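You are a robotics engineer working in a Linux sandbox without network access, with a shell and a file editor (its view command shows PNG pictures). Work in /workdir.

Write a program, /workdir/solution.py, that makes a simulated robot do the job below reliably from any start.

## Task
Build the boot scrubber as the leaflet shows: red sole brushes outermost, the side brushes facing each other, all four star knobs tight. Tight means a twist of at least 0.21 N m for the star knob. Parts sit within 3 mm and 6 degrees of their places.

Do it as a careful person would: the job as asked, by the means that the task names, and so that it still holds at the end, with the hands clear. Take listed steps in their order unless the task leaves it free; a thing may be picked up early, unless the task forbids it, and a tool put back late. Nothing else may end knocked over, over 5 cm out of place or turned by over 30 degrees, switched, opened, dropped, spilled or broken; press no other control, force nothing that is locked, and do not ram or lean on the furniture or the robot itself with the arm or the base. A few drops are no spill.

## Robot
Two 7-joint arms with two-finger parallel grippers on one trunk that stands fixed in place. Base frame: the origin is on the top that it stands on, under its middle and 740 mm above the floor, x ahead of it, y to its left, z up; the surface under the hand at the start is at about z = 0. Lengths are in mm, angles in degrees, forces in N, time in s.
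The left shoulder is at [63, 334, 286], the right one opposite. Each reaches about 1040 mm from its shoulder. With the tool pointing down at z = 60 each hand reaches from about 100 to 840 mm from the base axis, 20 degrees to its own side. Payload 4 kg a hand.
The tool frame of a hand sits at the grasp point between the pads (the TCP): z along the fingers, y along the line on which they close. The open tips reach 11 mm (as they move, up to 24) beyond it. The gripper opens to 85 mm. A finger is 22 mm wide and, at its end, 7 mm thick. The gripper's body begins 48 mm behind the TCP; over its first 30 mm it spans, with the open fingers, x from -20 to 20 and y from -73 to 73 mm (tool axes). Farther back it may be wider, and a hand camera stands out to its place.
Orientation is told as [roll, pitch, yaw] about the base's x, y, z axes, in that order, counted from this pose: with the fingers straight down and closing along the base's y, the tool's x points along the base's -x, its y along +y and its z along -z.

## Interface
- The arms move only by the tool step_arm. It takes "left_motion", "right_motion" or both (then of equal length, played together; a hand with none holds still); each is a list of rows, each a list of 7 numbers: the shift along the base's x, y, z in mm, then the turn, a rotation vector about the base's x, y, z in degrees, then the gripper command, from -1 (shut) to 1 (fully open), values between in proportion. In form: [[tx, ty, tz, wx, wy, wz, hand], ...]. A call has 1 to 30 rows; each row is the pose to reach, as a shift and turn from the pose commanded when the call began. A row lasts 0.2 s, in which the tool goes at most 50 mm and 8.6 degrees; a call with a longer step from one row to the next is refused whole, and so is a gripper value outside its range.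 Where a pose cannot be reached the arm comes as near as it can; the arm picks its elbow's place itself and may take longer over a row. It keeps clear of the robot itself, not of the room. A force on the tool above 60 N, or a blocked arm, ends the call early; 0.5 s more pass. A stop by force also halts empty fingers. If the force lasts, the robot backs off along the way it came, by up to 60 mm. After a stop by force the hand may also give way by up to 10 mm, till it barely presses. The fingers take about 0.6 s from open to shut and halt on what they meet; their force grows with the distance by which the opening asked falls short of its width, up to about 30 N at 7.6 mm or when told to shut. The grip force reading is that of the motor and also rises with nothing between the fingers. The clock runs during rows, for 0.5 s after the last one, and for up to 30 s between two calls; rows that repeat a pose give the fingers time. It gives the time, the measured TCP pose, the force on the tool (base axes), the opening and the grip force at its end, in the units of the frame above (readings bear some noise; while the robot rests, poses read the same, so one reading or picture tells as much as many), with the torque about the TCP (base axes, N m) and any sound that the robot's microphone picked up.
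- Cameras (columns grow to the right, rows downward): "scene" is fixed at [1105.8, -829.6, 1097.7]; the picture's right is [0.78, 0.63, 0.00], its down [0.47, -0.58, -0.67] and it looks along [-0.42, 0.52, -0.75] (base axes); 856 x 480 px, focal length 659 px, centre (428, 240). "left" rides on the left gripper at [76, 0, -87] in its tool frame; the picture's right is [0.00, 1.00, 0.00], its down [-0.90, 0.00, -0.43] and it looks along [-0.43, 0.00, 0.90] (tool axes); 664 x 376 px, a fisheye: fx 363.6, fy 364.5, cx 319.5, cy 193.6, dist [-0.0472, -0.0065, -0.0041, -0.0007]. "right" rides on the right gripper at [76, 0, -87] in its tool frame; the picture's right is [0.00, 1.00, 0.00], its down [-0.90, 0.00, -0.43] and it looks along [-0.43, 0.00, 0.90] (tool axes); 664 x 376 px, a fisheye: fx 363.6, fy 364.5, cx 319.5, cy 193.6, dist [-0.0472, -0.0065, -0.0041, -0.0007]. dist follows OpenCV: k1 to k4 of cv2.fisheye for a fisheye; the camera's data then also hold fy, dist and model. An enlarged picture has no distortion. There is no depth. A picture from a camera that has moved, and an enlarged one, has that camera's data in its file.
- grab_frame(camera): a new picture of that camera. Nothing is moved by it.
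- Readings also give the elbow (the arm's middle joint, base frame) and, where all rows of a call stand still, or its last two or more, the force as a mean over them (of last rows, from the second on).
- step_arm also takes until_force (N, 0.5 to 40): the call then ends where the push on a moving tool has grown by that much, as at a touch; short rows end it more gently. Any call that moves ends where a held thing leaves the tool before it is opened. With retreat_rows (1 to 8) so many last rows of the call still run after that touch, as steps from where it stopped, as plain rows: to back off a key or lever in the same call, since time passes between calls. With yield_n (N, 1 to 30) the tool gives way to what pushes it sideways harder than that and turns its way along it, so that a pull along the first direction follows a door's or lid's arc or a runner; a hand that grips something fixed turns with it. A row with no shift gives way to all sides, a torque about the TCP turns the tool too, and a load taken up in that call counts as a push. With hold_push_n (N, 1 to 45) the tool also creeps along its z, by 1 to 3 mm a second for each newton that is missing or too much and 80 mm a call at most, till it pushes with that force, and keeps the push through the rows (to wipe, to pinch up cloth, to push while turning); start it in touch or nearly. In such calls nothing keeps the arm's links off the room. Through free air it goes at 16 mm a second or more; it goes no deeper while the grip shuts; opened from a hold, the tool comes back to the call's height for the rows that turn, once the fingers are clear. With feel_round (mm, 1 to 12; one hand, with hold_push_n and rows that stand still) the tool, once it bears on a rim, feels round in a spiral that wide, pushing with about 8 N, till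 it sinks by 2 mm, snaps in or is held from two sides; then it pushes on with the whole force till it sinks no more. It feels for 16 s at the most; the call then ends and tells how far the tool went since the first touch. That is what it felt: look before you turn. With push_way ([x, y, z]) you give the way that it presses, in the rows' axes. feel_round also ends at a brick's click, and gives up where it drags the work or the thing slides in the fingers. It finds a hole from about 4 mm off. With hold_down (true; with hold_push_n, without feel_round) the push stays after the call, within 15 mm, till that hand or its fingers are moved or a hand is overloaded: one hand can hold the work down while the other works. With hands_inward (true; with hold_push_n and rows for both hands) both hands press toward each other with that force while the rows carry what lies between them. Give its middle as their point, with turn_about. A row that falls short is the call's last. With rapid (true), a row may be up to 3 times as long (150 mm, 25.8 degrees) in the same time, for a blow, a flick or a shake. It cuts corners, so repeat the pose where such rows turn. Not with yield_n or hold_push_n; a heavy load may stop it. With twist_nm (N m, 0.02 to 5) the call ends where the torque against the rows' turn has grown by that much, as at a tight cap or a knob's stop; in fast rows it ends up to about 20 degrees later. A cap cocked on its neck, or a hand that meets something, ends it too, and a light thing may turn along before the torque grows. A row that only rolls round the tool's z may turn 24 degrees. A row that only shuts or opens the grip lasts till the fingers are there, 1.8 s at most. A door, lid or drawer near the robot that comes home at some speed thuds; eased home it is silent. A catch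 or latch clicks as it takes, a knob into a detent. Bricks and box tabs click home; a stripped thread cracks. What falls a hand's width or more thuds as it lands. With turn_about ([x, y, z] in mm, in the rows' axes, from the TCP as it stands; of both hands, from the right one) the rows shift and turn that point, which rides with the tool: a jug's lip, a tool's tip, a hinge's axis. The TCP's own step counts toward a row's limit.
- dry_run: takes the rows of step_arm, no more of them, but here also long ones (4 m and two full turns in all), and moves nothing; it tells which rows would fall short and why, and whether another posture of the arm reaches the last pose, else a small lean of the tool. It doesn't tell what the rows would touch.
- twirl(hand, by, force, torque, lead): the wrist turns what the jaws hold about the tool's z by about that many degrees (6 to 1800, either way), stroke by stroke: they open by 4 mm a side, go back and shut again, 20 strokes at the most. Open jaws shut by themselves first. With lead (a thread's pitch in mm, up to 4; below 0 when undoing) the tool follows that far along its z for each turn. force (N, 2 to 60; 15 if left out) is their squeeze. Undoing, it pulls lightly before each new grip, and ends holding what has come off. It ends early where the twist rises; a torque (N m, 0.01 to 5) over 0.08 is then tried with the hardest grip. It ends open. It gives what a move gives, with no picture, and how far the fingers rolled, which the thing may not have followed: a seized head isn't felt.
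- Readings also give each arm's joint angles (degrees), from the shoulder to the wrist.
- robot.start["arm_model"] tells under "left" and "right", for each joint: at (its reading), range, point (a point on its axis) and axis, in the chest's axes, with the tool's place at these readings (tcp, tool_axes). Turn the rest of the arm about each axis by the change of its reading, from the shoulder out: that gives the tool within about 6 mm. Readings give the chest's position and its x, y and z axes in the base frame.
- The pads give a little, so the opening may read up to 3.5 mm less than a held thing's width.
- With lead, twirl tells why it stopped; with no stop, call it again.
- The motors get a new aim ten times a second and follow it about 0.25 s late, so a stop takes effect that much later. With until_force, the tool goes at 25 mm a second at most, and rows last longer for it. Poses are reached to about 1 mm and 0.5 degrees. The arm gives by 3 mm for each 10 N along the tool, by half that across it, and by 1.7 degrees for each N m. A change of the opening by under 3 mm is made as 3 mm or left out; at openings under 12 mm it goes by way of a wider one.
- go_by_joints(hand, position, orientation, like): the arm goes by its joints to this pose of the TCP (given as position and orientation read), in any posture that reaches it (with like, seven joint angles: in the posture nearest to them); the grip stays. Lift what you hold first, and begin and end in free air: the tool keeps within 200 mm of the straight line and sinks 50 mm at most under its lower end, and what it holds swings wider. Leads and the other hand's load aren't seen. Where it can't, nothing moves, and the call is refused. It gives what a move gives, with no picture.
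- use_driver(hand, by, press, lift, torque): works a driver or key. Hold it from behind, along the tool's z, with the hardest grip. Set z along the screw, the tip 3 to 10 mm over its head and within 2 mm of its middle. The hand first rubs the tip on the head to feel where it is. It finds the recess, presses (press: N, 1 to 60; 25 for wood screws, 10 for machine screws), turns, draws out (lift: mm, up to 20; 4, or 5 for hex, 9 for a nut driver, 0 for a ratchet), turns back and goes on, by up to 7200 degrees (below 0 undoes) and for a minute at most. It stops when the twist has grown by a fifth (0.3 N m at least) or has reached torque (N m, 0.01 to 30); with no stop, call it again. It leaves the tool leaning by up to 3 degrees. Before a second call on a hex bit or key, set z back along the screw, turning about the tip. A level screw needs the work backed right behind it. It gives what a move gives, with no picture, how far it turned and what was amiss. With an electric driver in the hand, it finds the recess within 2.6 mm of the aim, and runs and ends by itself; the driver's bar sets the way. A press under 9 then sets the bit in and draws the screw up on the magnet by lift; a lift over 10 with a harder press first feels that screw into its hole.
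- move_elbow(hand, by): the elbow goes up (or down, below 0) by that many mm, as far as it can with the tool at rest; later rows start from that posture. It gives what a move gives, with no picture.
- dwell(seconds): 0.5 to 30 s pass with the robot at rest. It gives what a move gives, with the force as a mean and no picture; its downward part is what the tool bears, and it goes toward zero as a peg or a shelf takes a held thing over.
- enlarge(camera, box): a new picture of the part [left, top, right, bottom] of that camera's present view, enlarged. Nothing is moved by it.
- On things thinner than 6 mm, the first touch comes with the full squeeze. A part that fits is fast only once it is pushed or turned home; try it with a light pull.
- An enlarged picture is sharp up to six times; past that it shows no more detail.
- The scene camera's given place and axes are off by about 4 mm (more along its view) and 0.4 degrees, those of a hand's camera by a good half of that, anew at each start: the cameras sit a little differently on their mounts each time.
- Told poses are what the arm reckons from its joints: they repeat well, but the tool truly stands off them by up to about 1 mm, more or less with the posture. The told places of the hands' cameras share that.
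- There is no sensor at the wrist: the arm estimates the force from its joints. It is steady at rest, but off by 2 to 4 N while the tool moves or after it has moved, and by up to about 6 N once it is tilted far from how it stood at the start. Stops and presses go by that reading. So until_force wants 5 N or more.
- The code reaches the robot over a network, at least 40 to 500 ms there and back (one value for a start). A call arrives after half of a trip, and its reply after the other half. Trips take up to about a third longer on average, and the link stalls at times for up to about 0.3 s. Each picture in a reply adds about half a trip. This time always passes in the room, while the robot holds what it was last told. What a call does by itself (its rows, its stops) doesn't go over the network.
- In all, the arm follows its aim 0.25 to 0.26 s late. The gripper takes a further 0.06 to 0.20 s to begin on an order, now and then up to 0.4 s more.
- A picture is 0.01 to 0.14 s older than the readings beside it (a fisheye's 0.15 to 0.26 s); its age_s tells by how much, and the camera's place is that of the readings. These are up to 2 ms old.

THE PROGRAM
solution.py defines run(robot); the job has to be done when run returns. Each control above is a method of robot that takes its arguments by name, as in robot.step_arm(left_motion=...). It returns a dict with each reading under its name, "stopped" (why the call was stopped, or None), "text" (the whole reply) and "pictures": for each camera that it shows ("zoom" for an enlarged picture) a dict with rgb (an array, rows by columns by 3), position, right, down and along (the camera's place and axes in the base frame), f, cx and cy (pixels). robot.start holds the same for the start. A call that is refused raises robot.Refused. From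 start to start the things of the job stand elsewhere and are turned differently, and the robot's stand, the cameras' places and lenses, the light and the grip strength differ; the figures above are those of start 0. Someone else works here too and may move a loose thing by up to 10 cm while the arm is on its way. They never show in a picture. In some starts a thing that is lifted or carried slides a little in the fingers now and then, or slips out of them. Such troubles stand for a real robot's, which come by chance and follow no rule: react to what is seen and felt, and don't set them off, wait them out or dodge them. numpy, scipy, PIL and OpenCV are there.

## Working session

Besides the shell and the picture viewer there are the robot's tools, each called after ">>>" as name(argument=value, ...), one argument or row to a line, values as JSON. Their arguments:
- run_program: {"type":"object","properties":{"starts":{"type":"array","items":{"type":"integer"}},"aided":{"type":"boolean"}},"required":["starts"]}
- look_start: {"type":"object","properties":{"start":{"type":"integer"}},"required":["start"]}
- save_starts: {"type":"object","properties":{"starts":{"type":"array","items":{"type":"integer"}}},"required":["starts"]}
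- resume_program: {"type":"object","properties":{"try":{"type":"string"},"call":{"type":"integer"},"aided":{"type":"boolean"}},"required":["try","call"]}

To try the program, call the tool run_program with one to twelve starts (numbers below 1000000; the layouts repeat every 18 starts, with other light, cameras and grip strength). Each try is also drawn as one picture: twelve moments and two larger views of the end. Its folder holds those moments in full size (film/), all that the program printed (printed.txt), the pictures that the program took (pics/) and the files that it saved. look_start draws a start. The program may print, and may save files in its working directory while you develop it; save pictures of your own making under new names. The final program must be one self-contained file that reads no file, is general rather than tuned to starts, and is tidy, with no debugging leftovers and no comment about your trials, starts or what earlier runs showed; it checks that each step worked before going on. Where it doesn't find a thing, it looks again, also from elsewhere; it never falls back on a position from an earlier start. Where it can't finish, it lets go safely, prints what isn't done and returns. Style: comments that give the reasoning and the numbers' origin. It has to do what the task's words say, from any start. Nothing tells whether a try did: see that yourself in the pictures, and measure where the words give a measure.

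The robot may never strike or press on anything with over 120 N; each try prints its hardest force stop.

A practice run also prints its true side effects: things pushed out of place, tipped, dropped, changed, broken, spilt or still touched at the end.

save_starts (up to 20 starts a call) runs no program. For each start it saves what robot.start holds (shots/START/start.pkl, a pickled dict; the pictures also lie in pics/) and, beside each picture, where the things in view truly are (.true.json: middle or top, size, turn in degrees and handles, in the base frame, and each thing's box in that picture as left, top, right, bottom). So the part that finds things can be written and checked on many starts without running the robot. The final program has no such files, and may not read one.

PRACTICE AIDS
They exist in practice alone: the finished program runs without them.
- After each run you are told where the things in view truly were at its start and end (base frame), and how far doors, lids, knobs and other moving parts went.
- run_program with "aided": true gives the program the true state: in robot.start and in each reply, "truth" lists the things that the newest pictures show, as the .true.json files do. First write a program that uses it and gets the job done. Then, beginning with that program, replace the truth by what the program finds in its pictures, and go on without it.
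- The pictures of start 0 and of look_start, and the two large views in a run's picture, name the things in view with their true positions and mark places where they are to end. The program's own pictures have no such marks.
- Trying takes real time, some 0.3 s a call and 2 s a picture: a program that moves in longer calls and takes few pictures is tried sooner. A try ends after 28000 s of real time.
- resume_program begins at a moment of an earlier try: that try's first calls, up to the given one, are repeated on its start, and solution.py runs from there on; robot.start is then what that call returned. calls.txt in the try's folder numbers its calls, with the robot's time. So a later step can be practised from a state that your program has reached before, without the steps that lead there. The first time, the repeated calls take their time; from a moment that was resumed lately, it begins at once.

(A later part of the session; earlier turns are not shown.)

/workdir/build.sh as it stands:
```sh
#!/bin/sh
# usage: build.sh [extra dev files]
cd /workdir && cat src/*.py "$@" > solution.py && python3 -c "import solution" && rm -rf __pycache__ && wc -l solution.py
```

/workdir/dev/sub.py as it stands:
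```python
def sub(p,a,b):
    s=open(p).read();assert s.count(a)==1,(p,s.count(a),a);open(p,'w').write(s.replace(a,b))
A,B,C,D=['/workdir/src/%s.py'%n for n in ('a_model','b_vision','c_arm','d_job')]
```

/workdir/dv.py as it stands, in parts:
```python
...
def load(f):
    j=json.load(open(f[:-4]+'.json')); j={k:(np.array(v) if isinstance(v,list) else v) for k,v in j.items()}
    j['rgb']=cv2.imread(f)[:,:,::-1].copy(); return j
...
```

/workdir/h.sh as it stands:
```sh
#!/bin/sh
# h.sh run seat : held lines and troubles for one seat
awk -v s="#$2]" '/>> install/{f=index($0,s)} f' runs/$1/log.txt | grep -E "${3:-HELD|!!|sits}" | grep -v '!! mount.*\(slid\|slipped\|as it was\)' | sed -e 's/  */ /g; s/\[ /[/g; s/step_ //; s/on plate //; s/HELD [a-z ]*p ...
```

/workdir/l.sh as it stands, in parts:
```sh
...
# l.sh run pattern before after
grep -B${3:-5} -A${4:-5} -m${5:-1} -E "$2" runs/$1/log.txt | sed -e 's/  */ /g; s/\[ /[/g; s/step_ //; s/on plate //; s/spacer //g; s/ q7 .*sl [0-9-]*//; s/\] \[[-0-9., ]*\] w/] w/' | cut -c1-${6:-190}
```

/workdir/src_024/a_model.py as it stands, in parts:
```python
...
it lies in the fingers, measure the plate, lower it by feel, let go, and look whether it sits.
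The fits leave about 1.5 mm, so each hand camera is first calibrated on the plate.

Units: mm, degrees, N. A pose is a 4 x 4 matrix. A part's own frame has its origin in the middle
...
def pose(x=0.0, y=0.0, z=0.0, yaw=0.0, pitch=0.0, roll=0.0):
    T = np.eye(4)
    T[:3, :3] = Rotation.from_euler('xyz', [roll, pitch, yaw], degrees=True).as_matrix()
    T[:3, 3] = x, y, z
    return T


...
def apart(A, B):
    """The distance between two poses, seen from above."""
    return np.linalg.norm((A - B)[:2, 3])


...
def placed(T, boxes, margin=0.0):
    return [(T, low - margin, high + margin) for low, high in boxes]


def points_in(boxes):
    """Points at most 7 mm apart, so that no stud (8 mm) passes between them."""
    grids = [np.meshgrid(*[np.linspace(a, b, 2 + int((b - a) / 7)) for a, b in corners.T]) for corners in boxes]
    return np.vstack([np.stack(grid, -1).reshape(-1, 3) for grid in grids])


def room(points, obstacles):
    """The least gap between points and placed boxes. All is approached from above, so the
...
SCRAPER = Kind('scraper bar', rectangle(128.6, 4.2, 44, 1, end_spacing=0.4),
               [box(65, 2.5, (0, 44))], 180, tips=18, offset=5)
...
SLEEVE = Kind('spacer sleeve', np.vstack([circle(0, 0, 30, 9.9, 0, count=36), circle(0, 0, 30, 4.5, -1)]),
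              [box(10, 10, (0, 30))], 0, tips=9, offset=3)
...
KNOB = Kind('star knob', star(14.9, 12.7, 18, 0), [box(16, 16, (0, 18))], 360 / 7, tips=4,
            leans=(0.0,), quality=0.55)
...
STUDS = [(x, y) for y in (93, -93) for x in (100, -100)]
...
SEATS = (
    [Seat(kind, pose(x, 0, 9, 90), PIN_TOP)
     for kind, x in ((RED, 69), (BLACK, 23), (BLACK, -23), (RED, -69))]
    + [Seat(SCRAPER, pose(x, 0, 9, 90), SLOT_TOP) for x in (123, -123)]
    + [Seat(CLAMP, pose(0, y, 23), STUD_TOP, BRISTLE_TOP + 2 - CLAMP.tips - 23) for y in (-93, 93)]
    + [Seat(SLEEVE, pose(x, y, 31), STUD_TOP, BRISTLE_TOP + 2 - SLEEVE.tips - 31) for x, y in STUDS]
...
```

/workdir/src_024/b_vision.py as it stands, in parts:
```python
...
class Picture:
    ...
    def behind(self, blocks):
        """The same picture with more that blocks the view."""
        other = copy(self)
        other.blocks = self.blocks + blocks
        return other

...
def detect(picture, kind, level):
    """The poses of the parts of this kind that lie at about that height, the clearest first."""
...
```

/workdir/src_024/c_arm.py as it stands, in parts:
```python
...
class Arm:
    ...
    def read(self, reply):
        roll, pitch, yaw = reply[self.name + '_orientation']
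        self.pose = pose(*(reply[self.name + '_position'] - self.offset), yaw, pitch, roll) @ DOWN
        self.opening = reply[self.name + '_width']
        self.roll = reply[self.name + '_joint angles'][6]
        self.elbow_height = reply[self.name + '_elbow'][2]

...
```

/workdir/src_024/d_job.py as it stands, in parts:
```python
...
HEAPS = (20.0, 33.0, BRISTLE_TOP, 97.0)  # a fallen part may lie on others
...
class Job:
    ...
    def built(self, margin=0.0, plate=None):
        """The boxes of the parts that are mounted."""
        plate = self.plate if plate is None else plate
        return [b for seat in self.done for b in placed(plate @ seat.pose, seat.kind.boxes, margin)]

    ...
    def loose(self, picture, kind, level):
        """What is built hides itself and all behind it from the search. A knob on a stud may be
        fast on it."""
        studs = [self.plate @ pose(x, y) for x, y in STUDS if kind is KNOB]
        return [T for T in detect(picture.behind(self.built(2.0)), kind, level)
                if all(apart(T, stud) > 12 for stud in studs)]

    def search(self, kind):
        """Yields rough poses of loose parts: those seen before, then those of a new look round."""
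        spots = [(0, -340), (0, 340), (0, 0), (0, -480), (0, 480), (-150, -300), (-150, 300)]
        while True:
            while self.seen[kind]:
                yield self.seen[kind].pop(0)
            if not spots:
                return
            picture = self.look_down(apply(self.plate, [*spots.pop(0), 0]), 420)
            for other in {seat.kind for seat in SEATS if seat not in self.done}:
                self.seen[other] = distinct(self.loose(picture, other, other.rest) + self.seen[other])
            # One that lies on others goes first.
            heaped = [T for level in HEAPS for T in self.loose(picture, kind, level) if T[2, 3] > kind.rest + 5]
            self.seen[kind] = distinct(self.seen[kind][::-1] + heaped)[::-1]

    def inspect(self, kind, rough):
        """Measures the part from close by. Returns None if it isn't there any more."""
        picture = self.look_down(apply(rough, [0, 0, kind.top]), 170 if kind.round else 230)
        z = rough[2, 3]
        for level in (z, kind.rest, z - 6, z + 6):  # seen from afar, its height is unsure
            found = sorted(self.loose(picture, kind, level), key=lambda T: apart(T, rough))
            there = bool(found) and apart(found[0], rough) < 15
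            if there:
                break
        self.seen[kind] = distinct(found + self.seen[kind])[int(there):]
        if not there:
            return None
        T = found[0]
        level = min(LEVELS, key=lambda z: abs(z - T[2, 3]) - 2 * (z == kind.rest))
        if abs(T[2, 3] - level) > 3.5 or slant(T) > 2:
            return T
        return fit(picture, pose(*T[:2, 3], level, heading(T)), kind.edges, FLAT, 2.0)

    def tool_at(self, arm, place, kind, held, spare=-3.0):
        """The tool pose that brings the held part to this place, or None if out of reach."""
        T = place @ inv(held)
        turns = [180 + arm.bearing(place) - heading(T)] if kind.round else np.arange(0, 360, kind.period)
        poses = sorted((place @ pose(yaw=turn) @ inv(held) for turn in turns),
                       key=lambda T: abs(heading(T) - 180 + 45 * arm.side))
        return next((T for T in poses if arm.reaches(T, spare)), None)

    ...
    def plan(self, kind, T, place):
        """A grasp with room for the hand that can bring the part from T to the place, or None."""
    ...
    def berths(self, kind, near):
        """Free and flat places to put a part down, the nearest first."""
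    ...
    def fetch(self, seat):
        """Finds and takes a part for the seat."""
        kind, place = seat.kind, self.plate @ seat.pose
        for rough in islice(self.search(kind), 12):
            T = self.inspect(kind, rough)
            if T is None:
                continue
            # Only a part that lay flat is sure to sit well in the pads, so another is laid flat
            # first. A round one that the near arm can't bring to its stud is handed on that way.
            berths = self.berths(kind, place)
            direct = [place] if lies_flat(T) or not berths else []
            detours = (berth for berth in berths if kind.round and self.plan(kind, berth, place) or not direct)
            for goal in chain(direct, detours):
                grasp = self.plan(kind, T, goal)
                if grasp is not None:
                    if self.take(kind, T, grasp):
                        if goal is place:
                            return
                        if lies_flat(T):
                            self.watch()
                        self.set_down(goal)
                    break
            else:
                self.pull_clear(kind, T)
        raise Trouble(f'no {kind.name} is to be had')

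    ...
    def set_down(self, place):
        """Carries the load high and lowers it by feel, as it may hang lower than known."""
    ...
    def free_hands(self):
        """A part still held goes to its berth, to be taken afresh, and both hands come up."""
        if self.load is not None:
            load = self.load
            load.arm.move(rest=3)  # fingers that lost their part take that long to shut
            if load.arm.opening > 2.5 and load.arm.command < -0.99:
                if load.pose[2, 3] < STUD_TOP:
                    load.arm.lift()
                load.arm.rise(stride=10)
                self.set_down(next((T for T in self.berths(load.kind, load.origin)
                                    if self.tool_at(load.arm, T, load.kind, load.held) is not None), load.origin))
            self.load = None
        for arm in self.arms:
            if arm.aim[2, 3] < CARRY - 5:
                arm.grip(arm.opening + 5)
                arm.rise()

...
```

```bash
cd /workdir && ./h.sh 024_start62 15 'twirl|see_knob' 260 | sed -e 's/{.*}//'; grep -h "too hard" runs/024*/log.txt | sed -e 's/  */ /g; s/{.*}//; s/el \[.*sl//' | cut -c1-260; grep -n "star knob" runs/024_start57/log.txt | grep loose | head -3 | cut -c1-200; ./h.sh 024_start57 5 '!!|inspect|take|HELD|sits|>>|sinks' 170 | head -32
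```

```text
 see_knob [star knob#15] -> [left <417.0 81.4 103.7 r0 p0 y31.3>] pic625 [[-0.17 0 6.36 0 0 33. ] 0.83]
 628 twirl l t 1178.6 <416.5 81.4 128.5 r0.8 p-0.6 y-65.0> F [-0.6, -0.8, 1.0] w 48.0  ['fingers rolled: 930.0', 'strokes: 6']
 twirl [left <417.2 81.3 103.7 r0.0 p0.0 y-1.7> 1800 0.35] -> 0.00 pic625 
 see_knob [star knob#15] -> [left <417.0 81.4 100.6 r0 p0 y27.0>] pic634 [[-0.2 0.02 3.23 0 0 28.7 ] 0.85]
 637 twirl l t 1253.2 <416.6 81.8 125.4 r-0.5 p-0.4 y-16.1> F [0.1, -0.4, 0.9] w 47.6  ['fingers rolled: 701.0', 'strokes: 6']
 twirl [left <417.2 81.3 100.6 r0.0 p0.0 y-1.7> 1800 0.35] -> 0.00 pic634 
 see_knob [star knob#15] -> [left <417.1 81.3 98.2 r0 p0 y7.0>] pic642 [[-0.08 0 0.87 0 0 8.73] 0.81]
 645 twirl l t 1299.9 <417.2 81.1 124.9 r0.1 p-0.2 y113.0> F [0.0, -0.9, -0.9] w 48.0  ['fingers rolled: 212.0', 'strokes: 5', 'stopped: the twist at the wrist rose to the torque asked for']
 twirl [left <417.2 81.3 98.2 r0.0 p0.0 y-1.7> 1800 0.35] -> 0.35 pic642 
 see_knob [star knob#15] -> [left <417.1 81.4 97.8 r0 p0 y16.8>] pic649 [[-0.1 0.04 0.4 0 0 18.59] 0.86]
 652 twirl l t 1382.7 <417.2 81.6 126.4 r0.4 p-0.3 y154.5> F [-0.3, -1.0, -0.4] w 47.2  ['fingers rolled: 517.0', 'strokes: 10']
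 twirl [left <417.2 81.3 97.8 r0.0 p0.0 y-1.7> 1800 0.35] -> 0.00 pic649 
 see_knob [star knob#15] -> [left <417.1 81.5 97.6 r0 p0 y16.1>] pic656 [[-0.08 0.19 0.22 0 0 17.81] 0.86]
 659 twirl l t 1424.6 <416.7 81.8 124.9 r0.1 p-0.1 y114.3> F [-0.3, -0.2, -0.7] w 47.6  ['fingers rolled: 212.0', 'strokes: 5', 'stopped: the twist at the wrist rose to the torque asked for']
 twirl [left <417.2 81.3 97.6 r0.0 p0.0 y-1.7> 1800 0.35] -> 0.35 pic656 
 see_knob [star knob#15] -> [left <417.1 81.4 97.7 r0 p0.0 y16.7>] pic663 [[-0.09 0.05 0.37 0 0 18.43] 0.86]
 666 twirl l t 1493.0 <415.9 82.7 127.2 r0.0 p-0.1 y-62.4> F [0.5, -0.2, -0.4] w 47.6  ['fingers rolled: 751.0', 'strokes: 6']
 twirl [left <417.2 81.3 97.7 r0.0 p0.0 y-1.7> 1800 0.35] -> 0.00 pic663 
 see_knob [star knob#15] -> [left <417.1 81.4 97.5 r0 p0.0 y17.1>] pic672 [[-0.11 0.09 0.09 0 0 18.83] 0.83]
 675 twirl l t 1545.1 <417.0 81.6 125.5 r0.0 p0.3 y30.5> F [-1.6, -0.8, -0.9] w 47.2  ['fingers rolled: 279.0', 'strokes: 6', 'stopped: the twist at the wrist rose to the torque asked for']
 twirl [left <417.2 81.3 97.5 r0.0 p0.0 y-1.7> 1800 0.35] -> 0.35 pic672 
 see_knob [star knob#15] -> [left <417.1 81.4 97.7 r0 p0.0 y16.8>] pic680 [[-0.08 0.1 0.34 0 0 18.55] 0.88]
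 683 twirl l t 1566.8 <416.9 81.7 124.1 r0.0 p-0.2 y145.7> F [0.1, 0.3, -0.5] w 47.6  ['fingers rolled: 1.0', 'strokes: 2', 'stopped: the twist at the wrist rose to the torque asked for']
 twirl [left <417.2 81.3 97.7 r0.0 p0.0 y-1.7> 1800 0.35] -> 0.35 pic680 
 see_knob [star knob#15] -> [left <417.1 81.4 97.6 r0 p0 y16.9>] pic687 [[-0.16 0.03 0.25 0 0 18.63] 0.88]
 601 twirl l t 1277.6 <373.0 93.1 126.2 r0.1 p-0.4 y78.2> F [0.5, -1.6, -1.0] [0.22, 0.01, 0.01] w 48.3 q7 42 ip, at about 0.29 N m']
 557 twirl l t 1008.6 <625.7 72.0 125.0 r0.3 p-0.1 y15.6> F [-2.1, 0.4, -0.9] [0.2, -0.24, 0.01] w 48.4 q7 124 ip, at about 0.33 N m']
 625 twirl l t 1270.1 <426.9 91.7 126.7 r0.7 p-0.8 y99.0> F [-0.4, 0.3, 0.6] [0.19, -0.01, -0.03] w 48.4 q7 32 ip, at about 0.25 N m']
393:   loose [pic325 star knob 5.00] -> [<445.3 -405.0 5.0 r0.0 p0.0 y42.8>] pic325    
462:   loose [pic376 star knob 5.00] -> [<587.4 491.6 5.0 r0.0 p0.0 y26.1> <517.6 490.8 5.0 r0.0 p0.0 y25.5> <447.3 489.9 5.0 r0.0 p0.0 y25.5> <657.5 492.6 5.0 r0.0 p0.0 y26.4>] pic376    
680:   loose [pic554 star knob 5.00] -> [<657.3 492.7 5.0 r0.0 p0.0 y26.7> <517.5 490.9 5.0 r0.0 p0.0 y26.2> <587.6 491.7 5.0 r0.0 p0.0 y26.1> <447.5 490.0 5.0 r0.0 p0.0 y26.0>] pic554    
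>> install [scraper bar#5] call 239
>> fetch [scraper bar#5] call 239
 inspect [scraper bar <433.2 -258.5 4.5 r0 p0.0 y88.7>] -> <433.2 -258.6 5.0 r0.0 p0.0 y88.7> pic246 
 take [scraper bar <433.2 -258.6 5.0 r0.0 p0.0 y88.7> G(r [433.3 -253.6 23. ] y269 l26 w5/19)] -> True pic252 
>> mount [scraper bar#5] call 253
 257 [-0.1 -0.2 0 0 0 0.3] <-0.6 4.2 144.4 r0 p0.1 y90.3> q [0.97 0.45] w 4.8
 260 [0.1 -0.2 0 0 0 0.3] <-122.5 0.1 47.9 r0 p0.0 y89.8> q [1. 0.45] w 4.8
 263 [0 -0.2 0 0 0 0.2] <-123.0 0.4 31.5 r0.1 p-0.5 y89.6> q [1. 0.45] w 4.8
 sinks [23.00 [0 0 0.]] -> False pic263 
 !! mount the scraper bar doesn't go in
>> set_down [<433.2 -258.3 5.0 r0 p0.0 y88.6>] call 267
 sits [scraper bar#5] -> False pic285 [[-0.93 -3.75 1.02 0 0 0.02] 0.20]
>> fetch [scraper bar#5] call 285
 inspect [scraper bar <466.4 -253.9 91.0 r0 p0.0 y88.6>] -> None pic295 
 inspect [scraper bar <442.5 -242.0 82.0 r0 p0 y88.6>] -> <436.4 -238.9 80.0 r0 p0 y88.6> pic298 
 !! take the fingers shut to 0 mm, not on the scraper bar
 sits [scraper bar#5] -> False pic318 [[-4.18 -0.87 0.09 0 0 0.24] 0.13]
>> fetch [scraper bar#5] call 318
 inspect [scraper bar <466.3 -254.1 90.7 r0 p0.0 y88.6>] -> None pic328 
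 inspect [scraper bar <466.4 -283.4 92.9 r0 p0.0 y88.6>] -> None pic331 
 inspect [scraper bar <434.3 -258.5 5.4 r0.0 p0.0 y88.6>] -> <434.1 -258.0 5.0 r0 p0.0 y88.6> pic334 
 take [scraper bar <434.1 -258.0 5.0 r0 p0.0 y88.6> G(r [434.2 -253. 23. ] y269 l26 w5/19)] -> True pic340 
>> mount [scraper bar#5] call 341
 345 [0 -0.2 0 0 0 0.2] <-1.3 5.0 145.2 r0.1 p0.1 y90.2> q [0.97 0.45] w 4.8
 348 [0.1 -0.2 0 0 0 0.2] <-123.3 -0.7 47.3 r0.1 p0 y89.7> q [1. 0.45] w 4.8
 351 [0.1 -0.3 0 0 0 0.3] <-123.0 1.3 22.4 r0.1 p0 y90.2> q [1. 0.45] w 4.8
 sinks [23.00 [1. 0 0.]] -> True pic351 
 353 [0 -0.2 0 0 0 0.2] <-122.9 1.2 9.0 r0.1 p0 y90.1> q [1. 0.45] w 4.8
 sinks [9.00 [1. 0 0.]] -> True pic353 
 sits [scraper bar#5] -> True pic362 [[0.49 -0.79 -0.27 0 0 -0.08] 1.00]
```

```bash
cd /workdir && python3 - <<'E'
exec(open('/workdir/dev/sub.py').read())
sub(D,'''        """What is built hides itself and all behind it from the search. A knob on a stud may be
        fast on it."""
        studs = [self.plate @ pose(x, y) for x, y in STUDS if kind is KNOB]
        return [T for T in detect(picture.behind(self.built(2.0)), kind, level)
                if all(apart(T, stud) > 12 for stud in studs)]
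''','''        """What is built hides itself and all behind it from the search. Seen aslant, a mounted
        sleeve still peeps out of that cover, and any knob on a stud may be fast on it."""
        taken = [self.plate @ seat.pose for seat in SEATS
                 if seat.kind is kind and (kind is KNOB or kind is SLEEVE and seat in self.done)]
        return [T for T in detect(picture.behind(self.built(2.0)), kind, level)
                if all(apart(T, place) > 18 for place in taken)]
''')
sub(D,'''            # One that lies on others goes first.
            heaped = [T for level in HEAPS for T in self.loose(picture, kind, level) if T[2, 3] > kind.rest + 5]
''','''            # One that lies on others goes first. A scraper can't stand on them.
            heaped = [T for level in HEAPS if kind is not SCRAPER
                      for T in self.loose(picture, kind, level) if T[2, 3] > kind.rest + 5]
''')
sub(D,'''        T = found[0]
        level = min(''','''        T = found[0]
        for small in (SLEEVE, KNOB):  # what seemed one from afar, but lies within this part, is none
            self.seen[small] = [P for P in self.seen[small] if room([P[:3, 3]], placed(T, kind.boxes)) > 8]
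        level = min(''')
sub(D,'''                self.set_down(next((T for T in self.berths(load.kind, load.origin)
                                    if self.tool_at(load.arm, T, load.kind, load.held) is not None), load.origin))
''','''                berths = [T for T in self.berths(load.kind, load.origin)
                          if self.tool_at(load.arm, T, load.kind, load.held) is not None]
                self.set_down(berths[0] if berths else load.origin)
''')
sub(D,'''            detours = (berth for berth in berths if kind.round and self.plan(kind, berth, place) or not direct)
''','''            detours = (berth for berth in berths
                       if not direct or kind.round and self.plan(kind, berth, place))
''')
sub(A,'''    grids = [np.meshgrid(*[np.linspace(a, b, 2 + int((b - a) / 7)) for a, b in corners.T]) for corners in boxes]
''','''    grids = [np.meshgrid(*[np.linspace(a, b, 2 + int((b - a) / 7)) for a, b in corners.T])
             for corners in boxes]
''')
sub(A,'''The fits leave about 1.5 mm, so each hand camera is first calibrated on the plate.
''','''The fits leave about 1.5 mm, so each hand camera is first calibrated on the plate. After a step
that didn't work, the hands are freed, all is looked at afresh, and the step is done again.
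''')
E
./build.sh dev/debug.py; awk 'length>110' src/*.py; for r in 46 74; do grep -A14 -m1 "held thing left" runs/024_start$r/log.txt | head -1 | cut -c1-100;  grep -A60 -m1 "held thing left" runs/024_start$r/log.txt | grep -E "inspect|take" | head -3 | cut -c1-170; done; grep -h "find_plate\|calibrate \[" runs/024*/log.txt | grep -v ">>" | awk '{print $1,$3,$4}' | sed 's/pic.*//' | sort | uniq -c; grep -h "find_plate" runs/024*/log.txt | awk '{print $5}' | tr '\n' ' '; grep -c "pull_clear" runs/024*/log.txt | grep -v :0
```

```text
1430 solution.py
      288 step_ l t 471.0 <625.6 257.2 159.9 r-0.0 p25.4 y88.6> err [ 76.1 185.5 -20. ] F [1.0, 0.7,
   inspect [clamp bar <629.5 263.2 11.7 r0.0 p0.2 y90.8>] -> <629.6 263.0 13.0 r0.0 p0.0 y90.9> pic323    
   take [clamp bar <629.6 263.0 13.0 r0.0 p0.0 y90.9> G(l [629.8 247.    9. ] y91 l26 w24/38)] -> True pic329    
      506 step_ l t 900.1 <490.1 244.3 164.1 r0.1 p25.4 y98.9> err [-79.6 165.4 -15.9] F [-0.8, 1.0,
   inspect [side brush <510.9 256.1 7.2 r0.0 p1.9 y93.8>] -> <511.2 257.1 5.0 r0.0 p0.0 y93.7> pic541    
   take [side brush <511.2 257.1 5.0 r0.0 p0.0 y93.7> G(l [495.7 234.   14. ] y94 l26 w64/78)] -> True pic547    
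     24 calibrate -> True
     12 find_plate -> None
pic9 pic9 pic9 pic9 pic9 pic9 pic9 pic9 pic9 pic9 pic9 pic10 runs/024_start57/log.txt:5
runs/024_start58/log.txt:1
```

```bash
cd /workdir && grep -B3 -A12 "pull_clear" runs/024_start58/log.txt | sed -e 's/  */ /g; s/ q7 .*sl [0-9-]*//; s/\] \[[-0-9., ]*\] w/] w/' | cut -c1-170 | head -18
```

```text
 134 step_ r t 229.9 <521.0 -309.5 137.3 r-0.1 p25.4 y-90.2> err [-0.2 -0.4 0.3] F [-1.1, -0.4, -1.7] w 85.2 
 loose [pic135 black sole brush 3.96] -> [<521.7 -278.1 4.2 r0.0 p0.1 y84.3>] pic135 
 inspect [black sole brush <521.3 -278.1 4.0 r-0.0 p-0.4 y84.4>] -> <521.7 -278.1 5.0 r-0.0 p0.0 y84.4> pic135 
>> pull_clear [black sole brush <521.7 -278.1 5.0 r-0.0 p0.0 y84.4>] call 135
 136 step_ r t 234.6 <524.2 -255.4 162.0 r-0.1 p0.0 y-95.4> err [ 0.3 -0.1 0. ] F [0.8, 0.8, -0.9] w 27.2 
 137 step_ r t 236.2 <523.3 -255.2 113.8 r-0.1 p0.1 y-95.4> err [-0.6 0.1 0.1] F [0.9, 0.2, 0.8] w 27.2 
 139 step_ r t 239.7 <523.9 -254.8 60.6 r-0.1 p0.1 y-95.4> err [ 0.1 -0. -0.2] F [1.0, 0.3, 0.3] w 27.2 {'until_force': 10} 
 140 step_ r t 241.1 <524.0 -254.8 60.9 r-0.1 p0.1 y-95.4> err [ 0.2 -0. 0.1] F [1.1, 0.0, 0.9] w 22.0 
 141 step_ r t 243.2 <539.7 -256.3 61.0 r-0.1 p0.1 y-95.4> err [-0.1 0.1 0.2] F [-0.3, 0.0, -0.5] w 22.0 {'until_force': 15} 
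 142 step_ r t 244.8 <539.7 -256.3 61.0 r-0.1 p0.1 y-95.4> err [-0.1 0. 0.1] F [-0.3, -0.1, 0.3] w 27.2 
 143 step_ r t 246.9 <540.3 -256.8 162.7 r-0.1 p0.1 y-95.4> err [ 0.6 -0.5 0.7] F [0.5, 0.0, -0.2] w 27.2 
 144 step_ r t 249.0 <537.8 -310.4 162.3 r0.1 p25.4 y-90.2> err [0.2 0.2 0.3] F [1.2, 0.2, -2.6] w 85.2 
 145 step_ r t 250.4 <537.3 -310.4 137.8 r0.1 p25.4 y-90.2> err [-0.3 0.2 -0.2] F [-1.1, 0.2, -1.3] w 85.2 
 loose [pic146 black sole brush 5.00] -> [<537.1 -279.5 4.2 r0.0 p0.2 y84.4>] pic146 
 inspect [black sole brush <537.6 -279.7 5.0 r-0.0 p0.0 y84.4>] -> <537.1 -279.6 5.0 r-0.0 p0.0 y84.4> pic146 
 147 step_ r t 252.4 <536.9 -276.0 161.8 r0.2 p25.3 y-95.5> err [-0.6 -0.3 -0.2] F [-0.3, -0.8, -1.8] w 42.5 
```

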